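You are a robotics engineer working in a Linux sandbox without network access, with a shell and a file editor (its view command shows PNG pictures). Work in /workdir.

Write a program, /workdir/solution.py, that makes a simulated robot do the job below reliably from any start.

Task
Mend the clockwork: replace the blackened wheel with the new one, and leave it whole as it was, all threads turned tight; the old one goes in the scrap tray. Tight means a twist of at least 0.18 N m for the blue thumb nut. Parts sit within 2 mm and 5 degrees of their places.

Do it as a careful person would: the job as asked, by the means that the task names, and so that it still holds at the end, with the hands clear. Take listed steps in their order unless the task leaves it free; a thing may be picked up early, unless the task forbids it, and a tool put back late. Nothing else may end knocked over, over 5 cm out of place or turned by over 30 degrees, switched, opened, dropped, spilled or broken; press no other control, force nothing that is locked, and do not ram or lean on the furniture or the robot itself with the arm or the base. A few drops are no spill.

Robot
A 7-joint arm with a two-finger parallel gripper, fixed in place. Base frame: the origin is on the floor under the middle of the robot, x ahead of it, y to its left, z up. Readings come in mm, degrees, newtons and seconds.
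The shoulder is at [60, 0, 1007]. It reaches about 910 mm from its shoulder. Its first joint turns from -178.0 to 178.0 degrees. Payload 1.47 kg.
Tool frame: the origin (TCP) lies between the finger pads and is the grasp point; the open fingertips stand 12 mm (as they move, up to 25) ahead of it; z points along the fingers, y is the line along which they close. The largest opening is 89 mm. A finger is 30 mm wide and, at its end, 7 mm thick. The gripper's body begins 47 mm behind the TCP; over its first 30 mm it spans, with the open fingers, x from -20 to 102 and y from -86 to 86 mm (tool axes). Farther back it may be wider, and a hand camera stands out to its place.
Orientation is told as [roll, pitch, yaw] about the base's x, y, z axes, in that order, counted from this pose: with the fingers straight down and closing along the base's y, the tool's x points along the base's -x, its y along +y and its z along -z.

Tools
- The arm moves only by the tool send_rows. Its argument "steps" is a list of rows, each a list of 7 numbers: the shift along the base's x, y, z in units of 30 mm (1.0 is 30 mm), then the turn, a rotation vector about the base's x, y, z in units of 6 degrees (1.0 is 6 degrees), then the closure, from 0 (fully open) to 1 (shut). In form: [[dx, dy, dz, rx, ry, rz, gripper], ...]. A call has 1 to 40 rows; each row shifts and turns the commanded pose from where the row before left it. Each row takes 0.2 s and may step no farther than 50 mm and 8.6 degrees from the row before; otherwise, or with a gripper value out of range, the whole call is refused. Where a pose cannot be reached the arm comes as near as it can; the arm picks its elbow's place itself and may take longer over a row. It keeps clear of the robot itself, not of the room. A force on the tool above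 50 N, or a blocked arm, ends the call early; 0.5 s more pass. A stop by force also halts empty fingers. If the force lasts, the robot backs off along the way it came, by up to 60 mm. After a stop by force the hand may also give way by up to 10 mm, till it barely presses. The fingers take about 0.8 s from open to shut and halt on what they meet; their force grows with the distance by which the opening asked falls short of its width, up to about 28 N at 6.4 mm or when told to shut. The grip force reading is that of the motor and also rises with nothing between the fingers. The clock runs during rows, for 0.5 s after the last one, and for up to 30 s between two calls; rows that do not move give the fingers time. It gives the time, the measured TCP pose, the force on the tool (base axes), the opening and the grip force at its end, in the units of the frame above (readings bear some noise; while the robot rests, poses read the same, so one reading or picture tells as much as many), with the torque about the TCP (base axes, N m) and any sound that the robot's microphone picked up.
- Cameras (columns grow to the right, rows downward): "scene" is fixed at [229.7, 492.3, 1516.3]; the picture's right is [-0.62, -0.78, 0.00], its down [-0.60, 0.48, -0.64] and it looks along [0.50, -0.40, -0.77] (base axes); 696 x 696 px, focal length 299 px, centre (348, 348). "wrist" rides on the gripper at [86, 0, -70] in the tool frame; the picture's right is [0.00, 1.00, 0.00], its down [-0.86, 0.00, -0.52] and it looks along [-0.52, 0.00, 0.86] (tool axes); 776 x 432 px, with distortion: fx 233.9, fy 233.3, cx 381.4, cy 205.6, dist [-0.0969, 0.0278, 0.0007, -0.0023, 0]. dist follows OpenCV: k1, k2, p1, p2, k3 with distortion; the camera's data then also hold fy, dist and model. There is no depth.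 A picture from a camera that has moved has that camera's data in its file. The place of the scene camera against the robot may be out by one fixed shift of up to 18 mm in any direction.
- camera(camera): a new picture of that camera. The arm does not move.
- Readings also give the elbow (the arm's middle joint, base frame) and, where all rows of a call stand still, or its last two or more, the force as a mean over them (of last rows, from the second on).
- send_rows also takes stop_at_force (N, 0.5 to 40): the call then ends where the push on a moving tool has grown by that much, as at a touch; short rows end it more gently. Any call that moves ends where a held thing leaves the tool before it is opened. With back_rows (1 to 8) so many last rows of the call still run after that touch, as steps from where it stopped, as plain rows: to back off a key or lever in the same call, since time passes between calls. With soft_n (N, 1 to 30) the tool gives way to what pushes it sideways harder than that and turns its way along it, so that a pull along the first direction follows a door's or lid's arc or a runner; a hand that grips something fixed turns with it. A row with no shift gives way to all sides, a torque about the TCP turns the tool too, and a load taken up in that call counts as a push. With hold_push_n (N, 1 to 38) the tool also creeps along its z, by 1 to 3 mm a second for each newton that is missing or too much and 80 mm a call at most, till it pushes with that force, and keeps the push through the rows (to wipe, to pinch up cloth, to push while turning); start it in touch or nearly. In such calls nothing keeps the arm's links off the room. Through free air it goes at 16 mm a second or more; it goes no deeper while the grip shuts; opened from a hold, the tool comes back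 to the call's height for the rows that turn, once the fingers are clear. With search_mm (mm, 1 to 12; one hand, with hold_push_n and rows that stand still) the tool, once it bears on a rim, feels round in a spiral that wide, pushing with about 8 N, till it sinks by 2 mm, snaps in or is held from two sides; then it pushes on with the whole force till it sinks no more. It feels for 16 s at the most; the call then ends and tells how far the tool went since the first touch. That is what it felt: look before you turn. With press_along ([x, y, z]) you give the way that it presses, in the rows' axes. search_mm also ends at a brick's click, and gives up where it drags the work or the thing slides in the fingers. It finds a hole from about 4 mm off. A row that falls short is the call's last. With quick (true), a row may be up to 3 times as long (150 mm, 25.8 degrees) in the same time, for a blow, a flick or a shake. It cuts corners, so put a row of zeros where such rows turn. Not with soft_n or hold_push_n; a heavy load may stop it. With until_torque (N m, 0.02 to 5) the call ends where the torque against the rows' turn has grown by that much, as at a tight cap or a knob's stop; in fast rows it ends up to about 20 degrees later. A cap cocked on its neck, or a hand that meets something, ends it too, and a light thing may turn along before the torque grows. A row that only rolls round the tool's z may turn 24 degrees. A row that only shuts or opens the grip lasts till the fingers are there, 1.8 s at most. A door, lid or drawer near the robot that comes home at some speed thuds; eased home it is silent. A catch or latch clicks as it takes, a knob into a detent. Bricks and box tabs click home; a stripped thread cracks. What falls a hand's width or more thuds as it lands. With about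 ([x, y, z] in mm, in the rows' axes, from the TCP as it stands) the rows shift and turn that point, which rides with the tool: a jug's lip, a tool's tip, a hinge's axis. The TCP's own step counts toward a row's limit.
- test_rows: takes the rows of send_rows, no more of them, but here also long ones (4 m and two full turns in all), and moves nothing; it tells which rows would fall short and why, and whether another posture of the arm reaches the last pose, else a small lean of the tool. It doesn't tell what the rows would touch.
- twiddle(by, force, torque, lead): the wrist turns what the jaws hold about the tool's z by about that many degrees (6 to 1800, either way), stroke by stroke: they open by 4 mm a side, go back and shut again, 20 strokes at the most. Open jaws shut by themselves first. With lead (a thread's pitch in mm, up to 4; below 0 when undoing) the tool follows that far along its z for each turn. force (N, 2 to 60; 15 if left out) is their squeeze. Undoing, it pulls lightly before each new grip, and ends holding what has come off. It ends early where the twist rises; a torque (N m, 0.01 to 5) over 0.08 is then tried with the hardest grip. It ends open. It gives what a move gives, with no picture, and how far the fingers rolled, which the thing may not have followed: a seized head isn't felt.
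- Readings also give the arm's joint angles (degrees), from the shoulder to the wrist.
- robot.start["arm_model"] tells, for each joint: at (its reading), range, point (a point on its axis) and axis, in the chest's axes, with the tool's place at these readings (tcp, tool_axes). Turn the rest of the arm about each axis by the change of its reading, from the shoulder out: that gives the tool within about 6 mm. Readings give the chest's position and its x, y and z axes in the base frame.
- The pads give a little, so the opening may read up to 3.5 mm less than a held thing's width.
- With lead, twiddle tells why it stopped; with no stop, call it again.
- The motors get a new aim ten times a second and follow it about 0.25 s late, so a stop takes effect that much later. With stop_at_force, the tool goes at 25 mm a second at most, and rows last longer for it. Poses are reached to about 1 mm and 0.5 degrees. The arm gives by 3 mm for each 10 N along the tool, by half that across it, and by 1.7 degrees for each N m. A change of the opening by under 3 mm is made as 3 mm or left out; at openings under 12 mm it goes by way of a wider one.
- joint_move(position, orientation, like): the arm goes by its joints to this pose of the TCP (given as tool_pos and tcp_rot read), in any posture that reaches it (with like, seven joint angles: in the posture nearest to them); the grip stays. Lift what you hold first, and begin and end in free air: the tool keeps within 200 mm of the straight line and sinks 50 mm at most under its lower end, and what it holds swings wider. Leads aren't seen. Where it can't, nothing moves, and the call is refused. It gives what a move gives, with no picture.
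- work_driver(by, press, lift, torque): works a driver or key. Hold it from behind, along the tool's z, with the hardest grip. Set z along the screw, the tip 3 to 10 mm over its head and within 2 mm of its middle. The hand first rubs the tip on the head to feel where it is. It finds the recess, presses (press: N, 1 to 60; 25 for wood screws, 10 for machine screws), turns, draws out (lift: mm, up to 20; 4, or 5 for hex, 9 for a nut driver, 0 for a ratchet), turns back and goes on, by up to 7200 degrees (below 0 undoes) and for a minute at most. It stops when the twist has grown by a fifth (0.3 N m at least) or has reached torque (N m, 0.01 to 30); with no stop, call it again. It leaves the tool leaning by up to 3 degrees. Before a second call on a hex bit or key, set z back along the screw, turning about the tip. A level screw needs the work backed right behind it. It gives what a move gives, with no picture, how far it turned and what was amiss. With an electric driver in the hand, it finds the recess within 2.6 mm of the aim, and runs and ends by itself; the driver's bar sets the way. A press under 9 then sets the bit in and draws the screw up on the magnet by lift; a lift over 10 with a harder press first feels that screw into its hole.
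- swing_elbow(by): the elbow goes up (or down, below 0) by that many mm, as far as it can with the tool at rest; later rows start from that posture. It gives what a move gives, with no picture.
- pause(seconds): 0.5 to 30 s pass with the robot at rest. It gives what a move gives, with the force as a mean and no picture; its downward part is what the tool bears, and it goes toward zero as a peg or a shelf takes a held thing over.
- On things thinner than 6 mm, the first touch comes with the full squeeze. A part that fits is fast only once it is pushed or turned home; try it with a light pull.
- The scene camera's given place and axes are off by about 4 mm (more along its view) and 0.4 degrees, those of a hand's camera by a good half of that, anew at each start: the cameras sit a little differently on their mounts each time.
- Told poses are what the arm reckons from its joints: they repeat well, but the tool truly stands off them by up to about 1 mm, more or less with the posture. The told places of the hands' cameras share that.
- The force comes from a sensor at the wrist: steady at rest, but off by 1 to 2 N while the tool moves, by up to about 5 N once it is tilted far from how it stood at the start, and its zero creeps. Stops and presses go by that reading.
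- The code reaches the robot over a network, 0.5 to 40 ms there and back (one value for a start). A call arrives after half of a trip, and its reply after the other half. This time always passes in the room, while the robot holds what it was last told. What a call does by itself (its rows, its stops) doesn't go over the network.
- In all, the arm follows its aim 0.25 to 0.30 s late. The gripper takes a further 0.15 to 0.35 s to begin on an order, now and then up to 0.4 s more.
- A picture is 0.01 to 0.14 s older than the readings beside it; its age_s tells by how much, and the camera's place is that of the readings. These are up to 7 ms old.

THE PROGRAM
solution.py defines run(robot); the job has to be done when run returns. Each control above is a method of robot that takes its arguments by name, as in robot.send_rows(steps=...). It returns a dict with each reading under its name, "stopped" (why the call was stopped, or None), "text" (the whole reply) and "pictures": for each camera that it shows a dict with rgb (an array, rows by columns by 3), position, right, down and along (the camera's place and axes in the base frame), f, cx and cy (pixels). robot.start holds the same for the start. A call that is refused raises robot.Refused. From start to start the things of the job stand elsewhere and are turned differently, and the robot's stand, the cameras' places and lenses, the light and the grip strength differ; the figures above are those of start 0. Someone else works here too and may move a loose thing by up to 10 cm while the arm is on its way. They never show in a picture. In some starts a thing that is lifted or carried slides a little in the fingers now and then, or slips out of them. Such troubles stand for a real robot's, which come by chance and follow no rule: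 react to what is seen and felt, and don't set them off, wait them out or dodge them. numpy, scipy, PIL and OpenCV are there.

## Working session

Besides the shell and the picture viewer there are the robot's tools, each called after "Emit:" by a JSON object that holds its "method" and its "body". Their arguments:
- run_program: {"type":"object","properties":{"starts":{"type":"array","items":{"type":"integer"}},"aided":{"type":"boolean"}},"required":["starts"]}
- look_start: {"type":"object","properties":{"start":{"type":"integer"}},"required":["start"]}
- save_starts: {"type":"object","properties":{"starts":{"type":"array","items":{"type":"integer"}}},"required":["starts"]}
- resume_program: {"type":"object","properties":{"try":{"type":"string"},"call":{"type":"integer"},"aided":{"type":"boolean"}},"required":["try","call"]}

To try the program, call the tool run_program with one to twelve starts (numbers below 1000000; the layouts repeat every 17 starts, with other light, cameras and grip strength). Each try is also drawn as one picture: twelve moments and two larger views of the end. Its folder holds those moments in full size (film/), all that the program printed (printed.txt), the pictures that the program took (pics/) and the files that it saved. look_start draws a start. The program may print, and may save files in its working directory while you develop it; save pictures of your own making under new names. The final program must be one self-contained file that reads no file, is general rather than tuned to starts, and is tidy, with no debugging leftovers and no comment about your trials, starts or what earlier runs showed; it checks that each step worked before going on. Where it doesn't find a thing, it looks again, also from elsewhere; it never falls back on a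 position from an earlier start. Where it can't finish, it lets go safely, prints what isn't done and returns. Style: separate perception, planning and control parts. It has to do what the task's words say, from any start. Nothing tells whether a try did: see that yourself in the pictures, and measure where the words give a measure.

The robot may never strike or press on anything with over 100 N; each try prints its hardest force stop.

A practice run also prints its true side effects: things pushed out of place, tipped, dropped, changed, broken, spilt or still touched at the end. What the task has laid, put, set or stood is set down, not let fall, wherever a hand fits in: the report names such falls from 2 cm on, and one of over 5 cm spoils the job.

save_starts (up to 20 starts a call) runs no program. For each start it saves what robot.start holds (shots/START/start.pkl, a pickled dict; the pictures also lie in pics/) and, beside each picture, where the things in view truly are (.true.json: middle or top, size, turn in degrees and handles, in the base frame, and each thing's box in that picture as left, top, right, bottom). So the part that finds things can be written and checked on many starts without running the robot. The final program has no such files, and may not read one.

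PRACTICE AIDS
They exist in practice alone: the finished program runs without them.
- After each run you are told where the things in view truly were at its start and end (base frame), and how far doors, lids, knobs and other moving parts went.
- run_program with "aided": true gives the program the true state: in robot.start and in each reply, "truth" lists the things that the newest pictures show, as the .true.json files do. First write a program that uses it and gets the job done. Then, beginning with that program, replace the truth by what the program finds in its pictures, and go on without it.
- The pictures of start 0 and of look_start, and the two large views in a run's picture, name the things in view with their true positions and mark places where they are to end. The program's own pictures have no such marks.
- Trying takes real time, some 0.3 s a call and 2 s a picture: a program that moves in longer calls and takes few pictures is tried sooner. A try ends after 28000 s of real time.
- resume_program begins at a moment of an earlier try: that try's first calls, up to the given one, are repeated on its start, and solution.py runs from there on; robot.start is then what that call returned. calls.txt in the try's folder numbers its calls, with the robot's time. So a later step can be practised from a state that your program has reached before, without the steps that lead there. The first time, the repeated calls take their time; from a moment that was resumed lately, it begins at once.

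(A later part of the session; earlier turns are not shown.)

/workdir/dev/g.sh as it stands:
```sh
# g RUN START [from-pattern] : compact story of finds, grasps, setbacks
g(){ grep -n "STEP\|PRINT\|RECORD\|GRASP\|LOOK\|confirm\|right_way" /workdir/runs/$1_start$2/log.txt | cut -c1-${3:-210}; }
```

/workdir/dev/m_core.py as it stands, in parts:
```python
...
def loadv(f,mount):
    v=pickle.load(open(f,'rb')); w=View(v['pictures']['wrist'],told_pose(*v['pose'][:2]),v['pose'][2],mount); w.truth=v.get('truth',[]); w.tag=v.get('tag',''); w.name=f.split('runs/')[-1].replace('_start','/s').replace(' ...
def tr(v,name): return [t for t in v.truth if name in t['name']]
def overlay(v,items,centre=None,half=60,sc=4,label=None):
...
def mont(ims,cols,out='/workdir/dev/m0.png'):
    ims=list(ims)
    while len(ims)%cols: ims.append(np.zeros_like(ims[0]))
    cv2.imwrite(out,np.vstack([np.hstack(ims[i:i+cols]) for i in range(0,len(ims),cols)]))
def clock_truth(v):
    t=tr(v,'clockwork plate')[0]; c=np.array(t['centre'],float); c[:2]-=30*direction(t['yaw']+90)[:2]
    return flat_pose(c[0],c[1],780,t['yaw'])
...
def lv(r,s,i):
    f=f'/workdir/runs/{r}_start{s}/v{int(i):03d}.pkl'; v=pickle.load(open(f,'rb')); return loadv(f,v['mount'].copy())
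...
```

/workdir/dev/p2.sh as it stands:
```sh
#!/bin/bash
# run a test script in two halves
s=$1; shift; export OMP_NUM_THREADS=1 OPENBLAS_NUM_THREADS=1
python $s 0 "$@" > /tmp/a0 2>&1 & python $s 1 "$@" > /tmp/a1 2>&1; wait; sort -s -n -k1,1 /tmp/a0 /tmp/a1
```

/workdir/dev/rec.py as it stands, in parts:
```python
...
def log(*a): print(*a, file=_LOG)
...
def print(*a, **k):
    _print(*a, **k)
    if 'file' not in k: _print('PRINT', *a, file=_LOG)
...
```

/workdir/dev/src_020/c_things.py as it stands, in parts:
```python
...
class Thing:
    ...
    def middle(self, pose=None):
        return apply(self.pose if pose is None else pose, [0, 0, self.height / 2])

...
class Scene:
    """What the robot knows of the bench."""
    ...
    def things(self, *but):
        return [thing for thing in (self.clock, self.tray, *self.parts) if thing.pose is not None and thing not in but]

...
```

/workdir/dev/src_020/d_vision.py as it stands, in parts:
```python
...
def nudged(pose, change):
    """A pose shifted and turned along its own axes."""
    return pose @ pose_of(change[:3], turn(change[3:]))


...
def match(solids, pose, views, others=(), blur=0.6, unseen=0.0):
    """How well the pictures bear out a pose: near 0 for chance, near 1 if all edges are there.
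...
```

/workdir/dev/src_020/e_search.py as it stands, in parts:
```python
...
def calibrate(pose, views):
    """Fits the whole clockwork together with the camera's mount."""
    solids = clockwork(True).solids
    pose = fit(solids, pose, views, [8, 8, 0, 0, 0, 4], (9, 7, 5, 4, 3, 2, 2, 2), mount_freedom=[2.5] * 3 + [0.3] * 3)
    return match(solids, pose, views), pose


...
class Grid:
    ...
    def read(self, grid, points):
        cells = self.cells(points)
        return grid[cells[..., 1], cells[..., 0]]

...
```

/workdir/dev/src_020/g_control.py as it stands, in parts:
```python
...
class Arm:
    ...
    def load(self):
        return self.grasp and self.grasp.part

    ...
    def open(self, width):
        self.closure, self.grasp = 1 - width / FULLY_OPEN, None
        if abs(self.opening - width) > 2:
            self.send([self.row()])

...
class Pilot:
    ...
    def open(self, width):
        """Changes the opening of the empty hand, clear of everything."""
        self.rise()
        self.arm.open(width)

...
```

View /workdir/dev/m0.png

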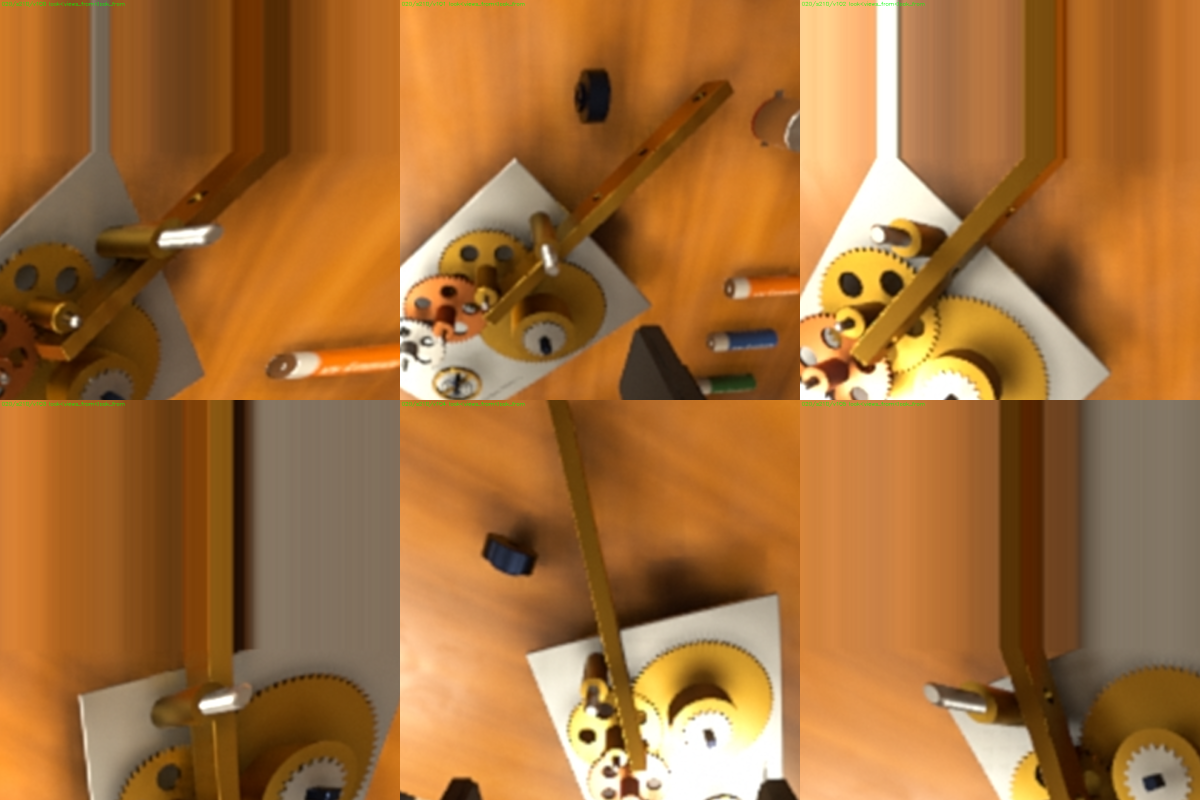

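```bash
cd /workdir; . dev/g.sh; g 020 205 190 | sed -n '/STEP park bridge/,/STEP install first/p' | grep -v "confirm.*(0.[5-9]" | head -120
```

```text
229:STEP park bridge
237:   GRASP bridge  w16.0 o28.0 flaw0 yaw -8 lean 0 right 0 left 0 [664.8 136.9 864.4]
249:PRINT Setback: the bridge slipped out of the fingers (DEV).
264:   LOOK bridge [654. 195. 874.] 70 (0.50, [657.4 162.9 817.2] y-0.5 t9.0)
265:   RECORD bridge [657.4 162.9 817.2] y-0.5 t9.0 mid [657.2 163.5 821.2] mounted False local [-9. 23. 41.] [([659.0, 165.0, 823.0], 11)]
274:   GRASP bridge rough w16.8 o25.8 flaw15 yaw -1 lean 0 right -2 left 0 [738.9 162.6 848.6]
306:   LOOK bridge [636. 332. 785.] 70 (0.71, [632.8 328.6 780. ] y179.6 t0.0)
307:   RECORD bridge [632.8 328.6 780. ] y179.6 t0.0 mid [632.8 328.6 784. ] mounted False local [-59. 183.   4.] [([635.0, 330.0, 784.0], 0)]
309:STEP park silver wheel
316:   GRASP silver wheel  w11.5 o23.5 flaw0 yaw -9 lean 0 right -0 left 0 [696.5 131.9 853.9]
334:STEP park copper wheel
342:   GRASP copper wheel  w11.5 o23.5 flaw0 yaw -9 lean 0 right -0 left 0 [664.5 136.6 849. ]
352:PRINT Setback: the copper wheel slipped out of the fingers (DEV).
367:   LOOK copper wheel [636. 171. 885.] 70 (0.41, [667.7 151.6 830.9] y36.9 t110.2)
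380:   LOOK copper wheel [680. 145. 826.] 130 (0.32, [668.7 153.7 833.1] y48.9 t101.8)
381:   RECORD copper wheel [668.7 153.7 833.1] y48.9 t101.8 mid [681.9 147.2 830. ] mounted False local [17. 10. 50.] []
390:    confirm ['copper wheel'] (0.03, [668.2 153.5 833.2] y-85.2 t101.5)  ERR [-0.6 -0.   3.2] tilt 109 0.1s
391:PRINT Setback: the copper wheel is not where it was.
406:   LOOK copper wheel [682. 147. 830.] 70 (0.31, [668.5 151.9 831.3] y47.7 t102.3)
407:   RECORD copper wheel [668.5 151.9 831.3] y47.7 t102.3 mid [681.6 145.4 828.2] mounted False local [16.  9. 49.] []
415:    confirm ['copper wheel'] (0.08, [668.8 153.7 831.9] y44.2 t101.9)  ERR [-0.1  0.1  1.8] tilt 109 0.1s
416:PRINT Setback: the copper wheel is not where it was.
432:   LOOK copper wheel [682. 145. 828.] 70 (0.28, [668.2 152.4 831.4] y48.7 t101.3)
445:   LOOK copper wheel [681. 145. 829.] 130 (0.31, [668.3 154.6 833.4] y48.9 t101.7)
446:   RECORD copper wheel [668.3 154.6 833.4] y48.9 t101.7 mid [681.3 147.8 830.3] mounted False local [17.  9. 50.] []
455:    confirm ['copper wheel'] (-0.03, [668.7 155.6 833. ] y-73.1 t102.4)  ERR [-0.2  1.9  2.7] tilt 109 0.2s
456:PRINT Setback: the copper wheel is not where it was.
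472:   LOOK copper wheel [681. 148. 830.] 70 (0.39, [668.3 152.3 831.7] y37.2 t109.7)
473:   RECORD copper wheel [668.3 152.3 831.7] y37.2 t109.7 mid [680.6 145.3 826.7] mounted False local [16.  8. 47.] []
482:   GRASP copper wheel rough w46.6 o58.6 flaw10 yaw -30 lean -14 right 28 left 68 [681.2 143.8 844.3]
510:   LOOK copper wheel [555. 268. 803.] 70 (0.50, [537.5 282.9 783.4] y-138.0 t33.2)
511:   RECORD copper wheel [537.5 282.9 783.4] y-138.0 t33.2 mid [532.  289.  795.9] mounted False local [-153.  130.   16.] []
513:STEP scrap blackened wheel
520:   GRASP blackened wheel  w11.5 o23.5 flaw0 yaw -9 lean 0 right -0 left 0 [632.9 141.3 849. ]
532:PRINT Setback: the blackened wheel slipped out of the fingers (DEV).
547:   LOOK blackened wheel [600. 176. 885.] 70 (0.35, [618.8 149.2 828.9] y-168.7 t59.1)
560:   LOOK blackened wheel [621. 162. 837.] 130 (0.38, [620.1 153.7 829.5] y-168.7 t59.3)
561:   RECORD blackened wheel [620.1 153.7 829.5] y-168.7 t59.3 mid [622.  166.4 837.2] mounted False local [-46.  17.  57.] [([623.0, 164.0, 837.0], 59)]
570:   GRASP blackened wheel rough w11.5 o23.5 flaw19 yaw -98 lean -4 right -56 left 7 [623.  179.1 866.1]
603:   LOOK blackened wheel [509. 452. 796.] 70 (0.72, [506.2 449.6 780. ] y43.5 t0.0)
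604:   RECORD blackened wheel [506.2 449.6 780. ] y43.5 t0.0 mid [506.2 449.6 795. ] mounted False local [-203.  280.   15.] [([508.0, 451.0, 795.0], 0)]
614:   GRASP blackened wheel  w11.5 o23.5 flaw0 yaw -32 lean 0 right -0 left 0 [506.7 448.6 822.1]
641:    confirm ['scrap tray'] (0.39, [379.  413.6 780. ] y134.5 t0.0)  ERR [4.  3.6 0. ] tilt 0 0.1s
642:STEP install new wheel
651:   GRASP new wheel  w11.5 o23.5 flaw0 yaw -48 lean 0 right -0 left 0 [495.8 220.4 822.1]
676:   LOOK clockwork [665. 143. 819.] 70 (0.70, [663.2 139.4 780. ] y-8.6 t0.0)
677:   RECORD clockwork [663.2 139.4 780. ] y-8.6 t0.0 mid [663.2 139.4 819. ] mounted False local [ 0. -0. 39.] [([670.0, 170.0, 817.0], 0), ([933.0, -125.0, 913.0], 0)]
679:PRINT Setback: the clockwork has moved.
698:STEP install copper wheel
707:   GRASP copper wheel rough w11.5 o23.5 flaw3 yaw -48 lean 24 right -9 left 0 [523.1 299.2 821.7]
735:   LOOK copper wheel [548. 251. 795.] 70 (0.62, [545.6 249.8 780. ] y8.2 t0.0)
736:   RECORD copper wheel [545.6 249.8 780. ] y8.2 t0.0 mid [545.6 249.8 795. ] mounted False local [-133.   93.   15.] []
744:    confirm ['copper wheel'] (0.40, [546. 249. 780.] y9.0 t0.0)  ERR [-1. -2.  0.] tilt 0 0.2s
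745:   GRASP copper wheel  w11.5 o23.5 flaw0 yaw -37 lean 0 right -0 left 0 [546.  249.  822.1]
769:STEP install silver wheel
776:    confirm ['silver wheel'] (0.47, [604.9 396.8 780. ] y42.7 t0.0)  ERR [-1.1 -3.2  0. ] tilt 0 0.2s
777:   GRASP silver wheel  w11.5 o23.5 flaw0 yaw -34 lean 0 right -0 left 0 [604.9 396.8 827.4]
784:PRINT Setback: the silver wheel slipped out of the fingers (DEV).
799:   LOOK silver wheel [639. 298. 883.] 70 (0.61, [623.5 328.8 788.8] y37.6 t1.0)
800:   RECORD silver wheel [623.5 328.8 788.8] y37.6 t0.0 mid [623.5 328.8 803.8] mounted False local [-68. 182.  24.] []
808:    confirm ['silver wheel'] (0.48, [622.8 328.4 788.8] y39.3 t0.0)  ERR [-2.2 -1.6  0.8] tilt 0 0.1s
809:   GRASP silver wheel rough w11.5 o23.5 flaw0 yaw -37 lean 0 right -0 left 0 [622.8 328.4 836.2]
838:   LOOK silver wheel [549. 260. 796.] 70 (0.66, [547.1 257.  780. ] y27.2 t0.0)
839:   RECORD silver wheel [547.1 257.  780. ] y27.2 t0.0 mid [547.1 257.  795. ] mounted False local [-133.  100.   16.] []
848:   GRASP silver wheel  w11.5 o23.5 flaw0 yaw -48 lean 0 right -0 left 0 [546.8 257.1 827.4]
876:STEP install bridge
884:    confirm ['bridge'] (-0.01, [632.8 328.1 780. ] y179.4 t0.0)  ERR [-2.2 -1.9  0. ] tilt 0 0.1s
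885:PRINT Setback: the bridge is not where it was.
901:   LOOK bridge [633. 329. 784.] 70 (0.67, [632.5 328.6 780. ] y179.7 t0.0)
902:   RECORD bridge [632.5 328.6 780. ] y179.7 t0.0 mid [632.5 328.6 784. ] mounted False local [-59. 183.   4.] [([635.0, 330.0, 784.0], 0)]
910:    confirm ['bridge'] (0.01, [631.3 328.3 780. ] y179.6 t0.0)  ERR [-3.7 -1.7  0. ] tilt 0 0.1s
911:PRINT Setback: the bridge is not where it was.
927:   LOOK bridge [633. 329. 784.] 70 (0.65, [633.6 327.9 780. ] y-0.2 t0.0)
928:   RECORD bridge [633.6 327.9 780. ] y179.8 t0.0 mid [633.6 327.9 784. ] mounted False local [-59. 183.   3.] [([635.0, 330.0, 784.0], 0)]
936:    confirm ['bridge'] (0.02, [632.1 327.7 780. ] y179.4 t0.0)  ERR [-2.9 -2.3  0. ] tilt 0 0.1s
937:PRINT Setback: the bridge is not where it was.
953:   LOOK bridge [634. 328. 784.] 70 (0.67, [632.4 328.2 780. ] y-0.2 t0.0)
954:   RECORD bridge [632.4 328.2 780. ] y179.8 t0.0 mid [632.4 328.2 784. ] mounted False local [-58. 183.   5.] [([635.0, 330.0, 784.0], 0)]
962:    confirm ['bridge'] (0.02, [633.4 328.1 780. ] y179.4 t0.0)  ERR [-1.6 -1.9  0. ] tilt 0 0.1s
963:PRINT Setback: the bridge is not where it was.
979:   LOOK bridge [632. 328. 784.] 70 (0.66, [633.3 328.2 780. ] y179.7 t0.0)
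980:   RECORD bridge [633.3 328.2 780. ] y179.7 t0.0 mid [633.3 328.2 784. ] mounted False local [-58. 183.   4.] [([635.0, 330.0, 784.0], 0)]
988:    confirm ['bridge'] (0.00, [632.6 328.3 780. ] y179.3 t0.0)  ERR [-2.4 -1.7  0. ] tilt 0 0.1s
989:PRINT Setback: the bridge is not where it was.
1005:   LOOK bridge [633. 328. 784.] 70 (0.65, [632.8 327.7 780. ] y-0.8 t0.0)
1006:   RECORD bridge [632.8 327.7 780. ] y179.2 t0.0 mid [632.8 327.7 784. ] mounted False local [-59. 184.   3.] [([635.0, 330.0, 784.0], 0)]
1014:    confirm ['bridge'] (-0.07, [632. 328. 780.] y-180.0 t0.0)  ERR [-3. -2.  0.] tilt 0 0.1s
1015:PRINT Setback: the bridge is not where it was.
1031:   LOOK bridge [633. 328. 784.] 70 (0.66, [633.4 328.1 780. ] y179.6 t0.0)
1032:   RECORD bridge [633.4 328.1 780. ] y179.6 t0.0 mid [633.4 328.1 784. ] mounted False local [-58. 183.   4.] [([635.0, 330.0, 784.0], 0)]
1041:   GRASP bridge  w15.8 o27.8 flaw0 yaw -0 lean 0 right -0 left 0 [635.6 326.4 806.3]
1050:PRINT Setback: the bridge slipped out of the fingers (DEV).
1065:   LOOK bridge [662. 138. 874.] 70 (0.26, [627.4 169.6 821.7] y-174.3 t84.1)
1078:   LOOK bridge [662. 138. 874.] 130 (0.25, [638.  170.2 821. ] y-174.1 t83.1)
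1091:   LOOK bridge [662. 138. 874.] 30 (0.33, [652.2 170.1 821.6] y-174.5 t87.4)
1102:   RECORD bridge [652.2 170.1 821.6] y-174.5 t87.4 mid [652.6 166.1 821.8] mounted False local [-16.  27.  42.] [([652.0, 169.0, 823.0], 87)]
1110:    confirm ['bridge'] (0.20, [652.1 169.6 821.8] y-174.8 t87.1)  ERR [ 0.5 -3.4 -1. ] tilt 87 0.1s
1111:   GRASP bridge rough w8.2 o20.2 flaw7 yaw -174 lean 0 right 2 left 0 [716.3 171.5 847.5]
1146:   LOOK bridge [628. 316. 789.] 70 (0.38, [624.8 318.8 787.9] y2.6 t90.0)
1147:   RECORD bridge [624.8 318.8 787.9] y2.6 t90.0 mid [625.  314.8 787.9] mounted False local [-65. 169.   8.] [([627.0, 317.0, 788.0], 90)]
1155:    confirm ['bridge'] (0.33, [624.8 317.1 789. ] y2.4 t90.1)  ERR [-2.1 -3.9  1. ] tilt 90 0.1s
1156:   GRASP bridge rough w7.5 o19.5 flaw0 yaw 3 lean 0 right -0 left 0 [624.9 313.1 811.3]
1186:   LOOK bridge [628. 316. 796.] 70 (0.69, [626.2 325.1 780. ] y10.2 t0.0)
1187:   RECORD bridge [626.2 325.1 780. ] y10.2 t0.0 mid [626.2 325.1 784. ] mounted False local [-65. 179.   4.] []
1196:   GRASP bridge  w15.8 o27.8 flaw0 yaw 10 lean 0 right 0 left 0 [629.9 323.4 806.3]
1231:STEP install first thumb nut
```

```bash
cd /workdir; L=runs/020_start205/log.txt; grep -n "calibrate" $L | cut -c1-150; sed -n '383,390p;655,662p;878,884p;1034,1041p' $L | grep -v STATE| cut -c1-200; cat > dev/t40.py <<'EOF'
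# overlay of a logged STATE on pictures: run,start,n,name[,half]
exec(open('/workdir/dev/m_core.py').read())
import re
def state_at(r,s,n):
    st=None
    for l in open(f'/workdir/runs/{r}_start{s}/log.txt'):
        if l.startswith('   STATE'): st=l.split()[1]
        if re.match(r'#\d+ SNAP %d '%n,l): break
    S=Scene()
    for nm,p,m,o in pickle.loads(bytes.fromhex(st)):
        t=[x for x in (S.clock,S.tray,*S.parts) if x.name==nm][0]; t.pose,t.mounted=p,m
    return S
if __name__=='__main__' and len(sys.argv)>2:
    ims=[]
    for a in sys.argv[2:]:
        r,s,n,name,*h=a.split(','); S=state_at(r,s,int(n)); v=lv(r,s,n); th=[t for t in S.things() if t.name.startswith(name)][0]
        print(a,v.mount.round(1),'%.2f'%match(th.solids,th.pose,[v]))
        ims.append(cv2.resize(overlay(v,[(th.solids,th.pose)],th.middle(),half=int(h[0]) if h else 100,sc=4),(600,600),interpolation=cv2.INTER_AREA))
    mont(ims,int(sys.argv[1]))
EOF
```

```text
19:    calibrate [] (0.45, [669.2 147.1 780. ] y-9.2 t0.0)  0.5s
#325 test_rows can_reach<first_in_reach<pick_up every row is in reach
#326 open<open<pick_up t 621.5 [749.5, 92.9, 904.6] [-0.1, 0.0, -76.9] F [0.29, -0.69, -0.05] T [0.09, 0.05, 0.01] op 58.9 0.1 j7 -90.4  
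#327 test_rows can_reach<travel<approach every row is in reach
#328 move<_dev_move<travel t 622.8 [691.2, 141.6, 894.5] [0.0, -0.1, -77.0] F [0.1, -0.9, 0.3] T [0.11, 0.03, 0.02] op 58.9 0.2 j7 -83.3  
#329 move<_dev_move<travel t 627.0 [691.0, 144.5, 893.7] [-0.1, -14.0, 154.0] F [0.6, -0.7, -0.7] T [0.11, 0.11, -0.01] op 58.9 0.1 j7 35.1  
#330 feel<approach<pick_up t 627.8 [691.1, 142.2, 891.5] [0.0, -14.0, 154.0] F [0.3, -0.7, -0.2] T [0.1, 0.07, -0.01] op 58.9 0.1 j7 34.9  
#331 SNAP 34 look<check<pick_up
    confirm ['copper wheel'] (0.03, [668.2 153.5 833.2] y-85.2 t101.5)  ERR [-0.6 -0.   3.2] tilt 109 0.1s
#532 settle<grip<_gr t 1048.2 [495.4, 220.6, 821.4] [0.0, 0.0, -47.7] F [0.6, -0.5, 0.2] T [0.06, 0.09, 0.02] op 24.0 0.0 j7 -97.2  
#533 settle<grip<_gr t 1048.9 [496.6, 220.0, 822.8] [0.0, 0.0, -48.3] F [0.7, -0.5, 0.1] T [0.05, 0.11, 0.01] op 24.0 0.0 j7 -96.9  
#534 settle<grip<_gr t 1049.7 [495.5, 220.5, 821.7] [0.0, 0.0, -48.2] F [0.6, -0.4, 0.0] T [0.05, 0.1, 0.01] op 24.0 0.0 j7 -96.8  
#535 shut<grip<_gr t 1051.1 [495.5, 220.5, 821.6] [-0.1, 0.1, -47.7] F [0.55, -0.41, 0.02] T [0.06, 0.1, 0.01] op 12.0 28.4 j7 -97.3  
#536 feel<rise<travel t 1055.5 [495.6, 220.4, 911.8] [0.0, 0.0, -47.7] F [0.7, -0.4, -0.7] T [0.04, 0.12, 0.01] op 12.0 27.5 j7 -102.1  
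#537 test_rows can_reach<travel<approach every row is in reach
#538 move<_dev_move<travel t 1058.7 [633.0, 147.5, 910.5] [-0.1, -0.1, -9.2] F [0.7, -0.3, -0.7] T [0.04, 0.12, 0.01] op 12.0 27.7 j7 -147.5  
#539 feel<approach<insert t 1059.9 [633.0, 148.2, 897.5] [0.4, -0.3, -8.7] F [0.7, -0.5, -0.4] T [0.06, 0.11, 0.01] op 12.0 28.0 j7 -147.8  
#701 feel<rise<open t 1360.8 [696.0, 135.1, 894.4] [0.0, -1.2, -8.9] F [0.6, -0.4, -0.2] T [0.06, 0.11, 0.01] op 23.6 0.0 j7 -148.7  
#702 open<open<pick_up t 1361.8 [695.9, 135.1, 894.3] [0.0, -1.2, -8.9] F [0.6, -0.48, -0.24] T [0.08, 0.11, 0.01] op 27.6 0.0 j7 -148.7  
#703 test_rows can_reach<travel<approach every row is in reach
#704 move<_dev_move<travel t 1367.0 [634.3, 328.3, 894.0] [0.0, -0.2, 179.2] F [0.7, -0.9, -0.2] T [0.12, 0.11, 0.01] op 27.6 0.1 j7 30.4  
#705 feel<approach<pick_up t 1370.6 [632.6, 328.9, 822.6] [-0.1, -0.2, 179.9] F [0.5, -0.5, -0.1] T [0.07, 0.09, 0.01] op 27.6 0.2 j7 29.8  
#706 SNAP 100 look<check<pick_up
    confirm ['bridge'] (-0.01, [632.8 328.1 780. ] y179.4 t0.0)  ERR [-2.2 -1.9  0. ] tilt 0 0.1s
#809 test_rows can_reach<first_in_reach<pick_up every row is in reach
#810 open<open<pick_up t 1676.4 [678.2, 317.8, 905.6] [0.0, 0.1, -40.0] F [0.87, -0.79, -0.07] T [0.12, 0.16, 0.01] op 28.4 0.0 j7 -107.0  
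#811 test_rows can_reach<travel<approach every row is in reach
#812 move<_dev_move<travel t 1678.2 [633.0, 327.8, 895.2] [-0.1, -0.2, -0.4] F [0.8, -1.0, -0.1] T [0.13, 0.14, 0.01] op 28.4 0.2 j7 -139.5  
#813 feel<approach<pick_up t 1681.8 [633.4, 328.1, 822.7] [-0.1, -0.2, -0.6] F [1.0, -0.7, 0.2] T [0.11, 0.17, 0.01] op 28.4 0.0 j7 -138.0  
#814 SNAP 124 look<check<pick_up
    confirm ['bridge'] (0.65, [635.6 326.4 780. ] y179.2 t0.0)  ERR [ 0.6 -3.6  0. ] tilt 0 0.1s
   GRASP bridge  w15.8 o27.8 flaw0 yaw -0 lean 0 right -0 left 0 [635.6 326.4 806.3]
```

```bash
cd /workdir; python dev/t40.py 3 020,205,100,bridge,170 020,205,124,bridge,170 020,205,34,copper,90 020,205,3,clock,150 2>&1 | tail -3;  python dev/t40.py 3 020,205,100,bridge,170 020,205,124,bridge,170 020,205,34,copper,90; for s in 200 201 202 203 204 205 206 207 208 209 210 211; do echo -n "$s "; grep "calibrate" runs/020_start$s/log.txt | cut -c1-70 | tr '\n' ' '; python -c "
import pickle; v=pickle.load(open('runs/020_start$s/v010.pkl','rb')); print(v['mount'].round(2))"; done
```

```text
    for nm,p,m,o in pickle.loads(bytes.fromhex(st)):
                                 ~~~~~~~~~~~~~^^^^
TypeError: fromhex() argument must be str, not None
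020,205,100,bridge,170 [-1.1  1.3 -3.4 -0.2  0.1  0.1] 0.02
020,205,124,bridge,170 [-1.1  1.3 -3.4 -0.2  0.1  0.1] 0.20
020,205,34,copper,90 [-1.1  1.3 -3.4 -0.2  0.1  0.1] -0.02
200     calibrate [] (0.75, [721.3  33.7 780. ] y-24.6 t0.0)  0.5s [ 2.11 -2.31  4.18 -0.29 -0.15 -0.06]
201     calibrate [] (0.75, [693.8 156.6 780. ] y-94.2 t0.0)  0.7s [-0.68 -0.39  2.4  -0.06  0.02  0.01]
202     calibrate [] (0.77, [687.5  45.8 780. ] y-19.0 t0.0)  0.5s [-1.2   0.65 -2.63 -0.12  0.11  0.19]
203     calibrate [] (0.75, [729.1 146.5 780. ] y-14.6 t0.0)  0.5s [-0.79  0.45  6.4   0.09  0.07  0.07]
204     calibrate [] (0.74, [612.1 176.7 780. ] y-50.9 t0.0)  0.5s [ 1.83 -0.38  6.13 -0.24  0.04 -0.09]
205     calibrate [] (0.45, [669.2 147.1 780. ] y-9.2 t0.0)  0.5s [-1.12  1.29 -3.45 -0.17  0.05  0.07]
206     calibrate [] (0.76, [742.1  74.5 780. ] y-26.4 t0.0)  0.8s [-1.31 -1.93  4.6   0.03 -0.14 -0.08]
207     calibrate [] (0.78, [595.   -4.4 780. ] y-13.1 t0.0)  0.7s [-0.32 -0.84  1.83 -0.   -0.06 -0.04]
208     calibrate [] (0.76, [576.2 113.7 780. ] y-25.5 t0.0)  0.6s [ 1.87 -1.9   5.88  0.12 -0.1  -0.21]
209     calibrate [] (0.72, [733.8 102.9 780. ] y-51.0 t0.0)  0.5s [-0.13  0.11  1.63 -0.22 -0.25 -0.16]
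210     calibrate [] (0.73, [599.8 174.2 780. ] y-94.6 t0.0)  0.5s [-0.82 -0.55 -3.99  0.16 -0.06 -0.06]
211     calibrate [] (0.76, [684.7 107.5 780. ] y-76.3 t0.0)  0.6s [-0.61 -0.76 -0.94  0.01  0.09  0.06]
```

View /workdir/dev/m0.png

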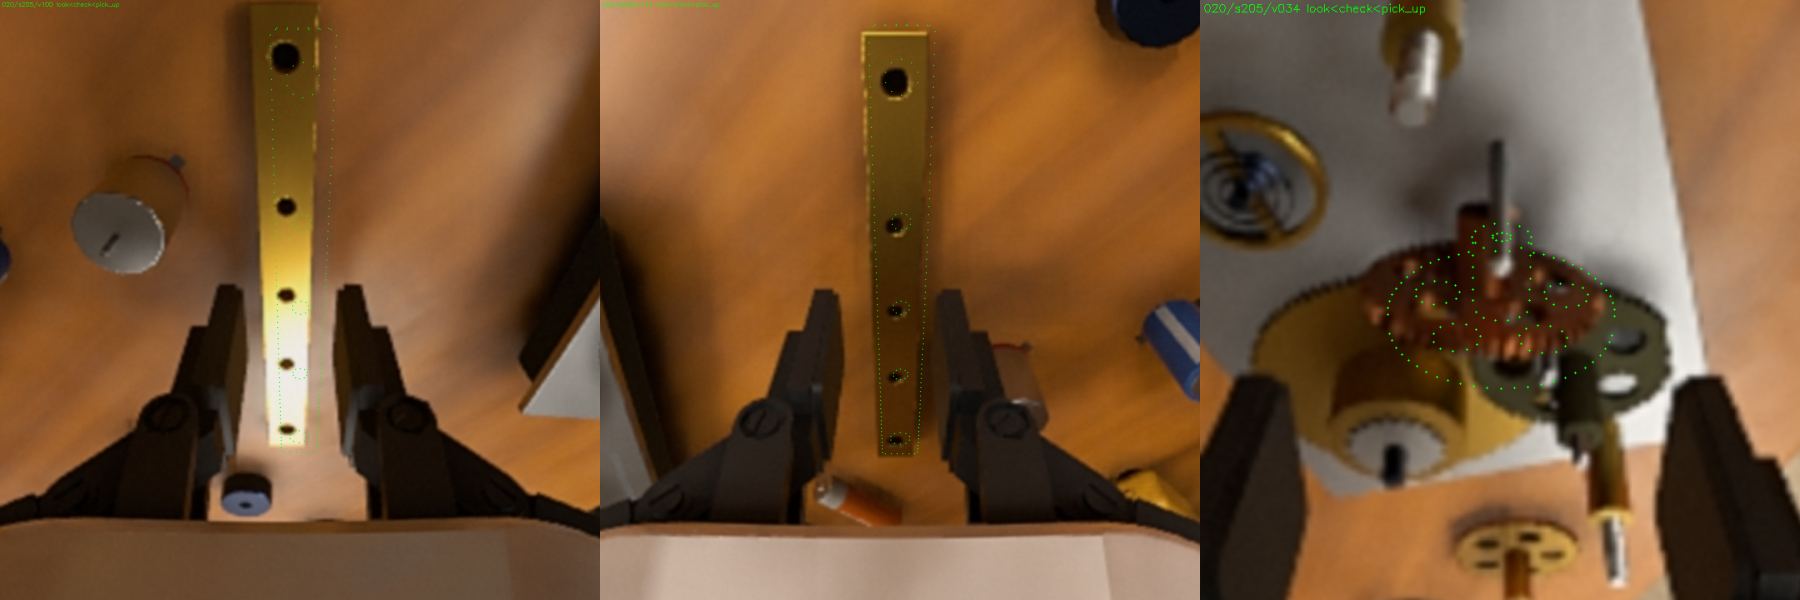

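```bash
cd /workdir; grep -h "calibrate \[" runs/01[4-9]_start*/log.txt | cut -c19-22 | sort | uniq -c | tr '\n' ' '; echo; grep "search \['clockwork" runs/020_start205/log.txt | head -1 | cut -c1-200; grep calibrate runs/019_start205/log.txt; python -c "
import pickle; v=pickle.load(open('runs/019_start205/v010.pkl','rb')); print(v['mount'].round(2))"
cat > dev/t41.py <<'EOF'
# calibration robustness: random starting errors
exec(open('/workdir/dev/m_core.py').read())
runs=[('020',s) for s in range(200,212)]+[('018',s) for s in (137,138,142,147,149,151,141,145,139,152,148,144)]
rng=np.random.default_rng(0)
for k,(r,s) in list(enumerate(runs))[int(sys.argv[1])::2]:
    m=np.zeros(6); V=[loadv(f'/workdir/runs/{r}_start{s}/v{i:03d}.pkl',m) for i in (3,4,5)]; T=clock_truth([v for v in V if tr(v,'clockwork plate')][0]); o=[]
    t0=time.time()
    for j in range(8):
        m[:]=0; p=nudged(T,[*rng.normal(0,4,2),0,0,0,rng.normal(0,1.2)]); sc,q=calibrate(p,V); o.append(sc)
    print('%2d'%k,r,s,np.round(o,2),m.round(1),'%.1fs'%((time.time()-t0)/8),flush=True)
EOF
dev/p2.sh dev/t41.py
```

```text
      1 0.47       1 0.73       7 0.74      15 0.75      12 0.76       3 0.77       1 0.78       4 0.79 
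    search ['clockwork'] ((0.54, [670.4 150.  780. ] y-9.1 t0.0), (0.21, [597.4 171.  780. ] y-92.5 t0.0), (0.14, [674.3 253.6 780. ] y115.8 t0.0))  22.5s
    calibrate [] (0.47, [669.3 147.4 780. ] y-9.1 t0.0)  0.5s
[-0.94  1.04 -2.99 -0.27  0.14  0.1 ]
 0 020 200 [0.75 0.75 0.27 0.75 0.75 0.75 0.45 0.75] [ 2.1 -2.3  4.2 -0.3 -0.2 -0.1] 0.3s
 1 020 201 [0.75 0.75 0.75 0.75 0.29 0.75 0.75 0.75] [-0.7 -0.4  2.4 -0.1  0.   0. ] 0.3s
 2 020 202 [0.77 0.77 0.77 0.77 0.77 0.77 0.5  0.26] [ 0.8  0.7  0.3 -0.1 -0.3 -0.2] 0.2s
 3 020 203 [0.75 0.75 0.75 0.75 0.75 0.39 0.68 0.32] [-1.5  1.8  2.5  0.3  0.1  0.1] 0.2s
 4 020 204 [0.19 0.73 0.73 0.38 0.73 0.73 0.19 0.73] [ 1.8 -0.4  6.1 -0.2  0.  -0.1] 0.2s
 5 020 205 [0.38 0.76 0.76 0.37 0.37 0.76 0.39 0.26] [ 2.6  2.6 -2.2 -0.3  0.  -0.1] 0.2s
 6 020 206 [0.76 0.76 0.38 0.76 0.76 0.76 0.44 0.76] [-1.3 -1.9  4.6  0.  -0.1 -0.1] 0.3s
 7 020 207 [0.78 0.78 0.25 0.78 0.78 0.78 0.26 0.78] [-0.3 -0.8  1.8 -0.  -0.1 -0.1] 0.4s
 8 020 208 [0.76 0.76 0.76 0.76 0.29 0.76 0.76 0.76] [ 1.9 -1.9  5.9  0.1 -0.1 -0.2] 0.3s
 9 020 209 [0.72 0.73 0.73 0.72 0.28 0.72 0.72 0.72] [-0.1  0.1  1.6 -0.2 -0.2 -0.2] 0.2s
10 020 210 [0.73 0.73 0.73 0.73 0.73 0.73 0.22 0.73] [-0.8 -0.5 -4.   0.2 -0.1 -0.1] 0.3s
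11 020 211 [0.76 0.76 0.76 0.76 0.76 0.76 0.16 0.76] [-0.6 -0.8 -0.9  0.   0.1  0.1] 0.2s
12 018 137 [0.74 0.74 0.74 0.74 0.74 0.25 0.74 0.74] [ 0.2 -1.   3.1 -0.2  0.1 -0.1] 0.2s
13 018 138 [0.75 0.75 0.75 0.75 0.75 0.2  0.75 0.75] [-2.5  0.7 -4.4  0.4 -0.2 -0.2] 0.2s
14 018 142 [0.76 0.76 0.76 0.23 0.76 0.76 0.76 0.38] [ 1.2 -0.4  3.2  0.5  0.3  0.1] 0.2s
15 018 147 [0.76 0.76 0.76 0.07 0.76 0.76 0.76 0.13] [-0.   1.   0.6 -0.1  0.1  0.1] 0.2s
16 018 149 [0.75 0.33 0.75 0.75 0.75 0.75 0.26 0.75] [-0.4 -1.4 -0.1 -0.2  0.1  0. ] 0.3s
17 018 151 [0.76 0.27 0.76 0.36 0.76 0.76 0.44 0.76] [ 2.4  1.   1.2 -0.   0.2 -0.1] 0.2s
18 018 141 [0.75 0.17 0.75 0.35 0.75 0.31 0.75 0.14] [ 0.9  0.7  2.   0.1 -0.  -0. ] 0.3s
19 018 145 [0.79 0.18 0.79 0.79 0.79 0.79 0.79 0.09] [ 0.3  0.3 -3.4 -0.3 -0.2 -0.2] 0.2s
20 018 139 [0.79 0.26 0.21 0.79 0.79 0.79 0.21 0.79] [ 1.5 -1.7 -3.2 -0.2 -0.  -0.1] 0.3s
21 018 152 [0.75 0.25 0.19 0.75 0.75 0.75 0.19 0.75] [ 2.9 -1.4  1.5 -0.1 -0.3 -0.3] 0.3s
22 018 148 [0.76 0.76 0.11 0.76 0.76 0.76 0.76 0.76] [ 0.4 -2.8 -0.1 -0.3  0.1  0. ] 0.3s
23 018 144 [0.76 0.33 0.16 0.35 0.48 0.76 0.76 0.33] [-2.9 -0.9  0.8 -0.3 -0.2 -0. ] 0.2s
```

```bash
cd /workdir; ls dev dev/src; wc -l dev/src/*
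```

```text
dev:
a.png
b.png
build.sh
cases.pkl
cases.py
d13.pkl
ed.py
f.sh
g.sh
geo.py
l.sh
lib0.py
lib1.py
m0.png
m1.png
m2.png
m_case.py
m_core.py
mock.py
mont.py
mounts.pkl
names.py
p.sh
p2.sh
rec.py
s.sh
shapefit.py
src
src_016
src_018
src_019
src_020
src_020a
t1.py
t10.py
t11.py
t12.py
t13.py
t14.py
t15.py
t16.py
t17.py
t18.py
t19.py
t2.py
t20.py
t21.py
t22.py
t23.py
t24.py
t25.py
t26.py
t27.py
t28.py
t29.py
t3.py
t30.py
t31.py
t32.py
t33.py
t34.py
t35.py
t36.py
t37.py
t38.py
t39.py
t4.py
t40.py
t41.py
t5.py
t6.py
t7.py
t8.py
t9.py
vm.py
x1.py
x_drop.py
x_flip.py

dev/src:
a_head.py
b_solids.py
c_things.py
d_vision.py
e_search.py
f_plan.py
g_control.py
h_job.py
   63 dev/src/a_head.py
  114 dev/src/b_solids.py
  194 dev/src/c_things.py
  203 dev/src/d_vision.py
  337 dev/src/e_search.py
  389 dev/src/f_plan.py
  184 dev/src/g_control.py
  475 dev/src/h_job.py
 1959 total
```

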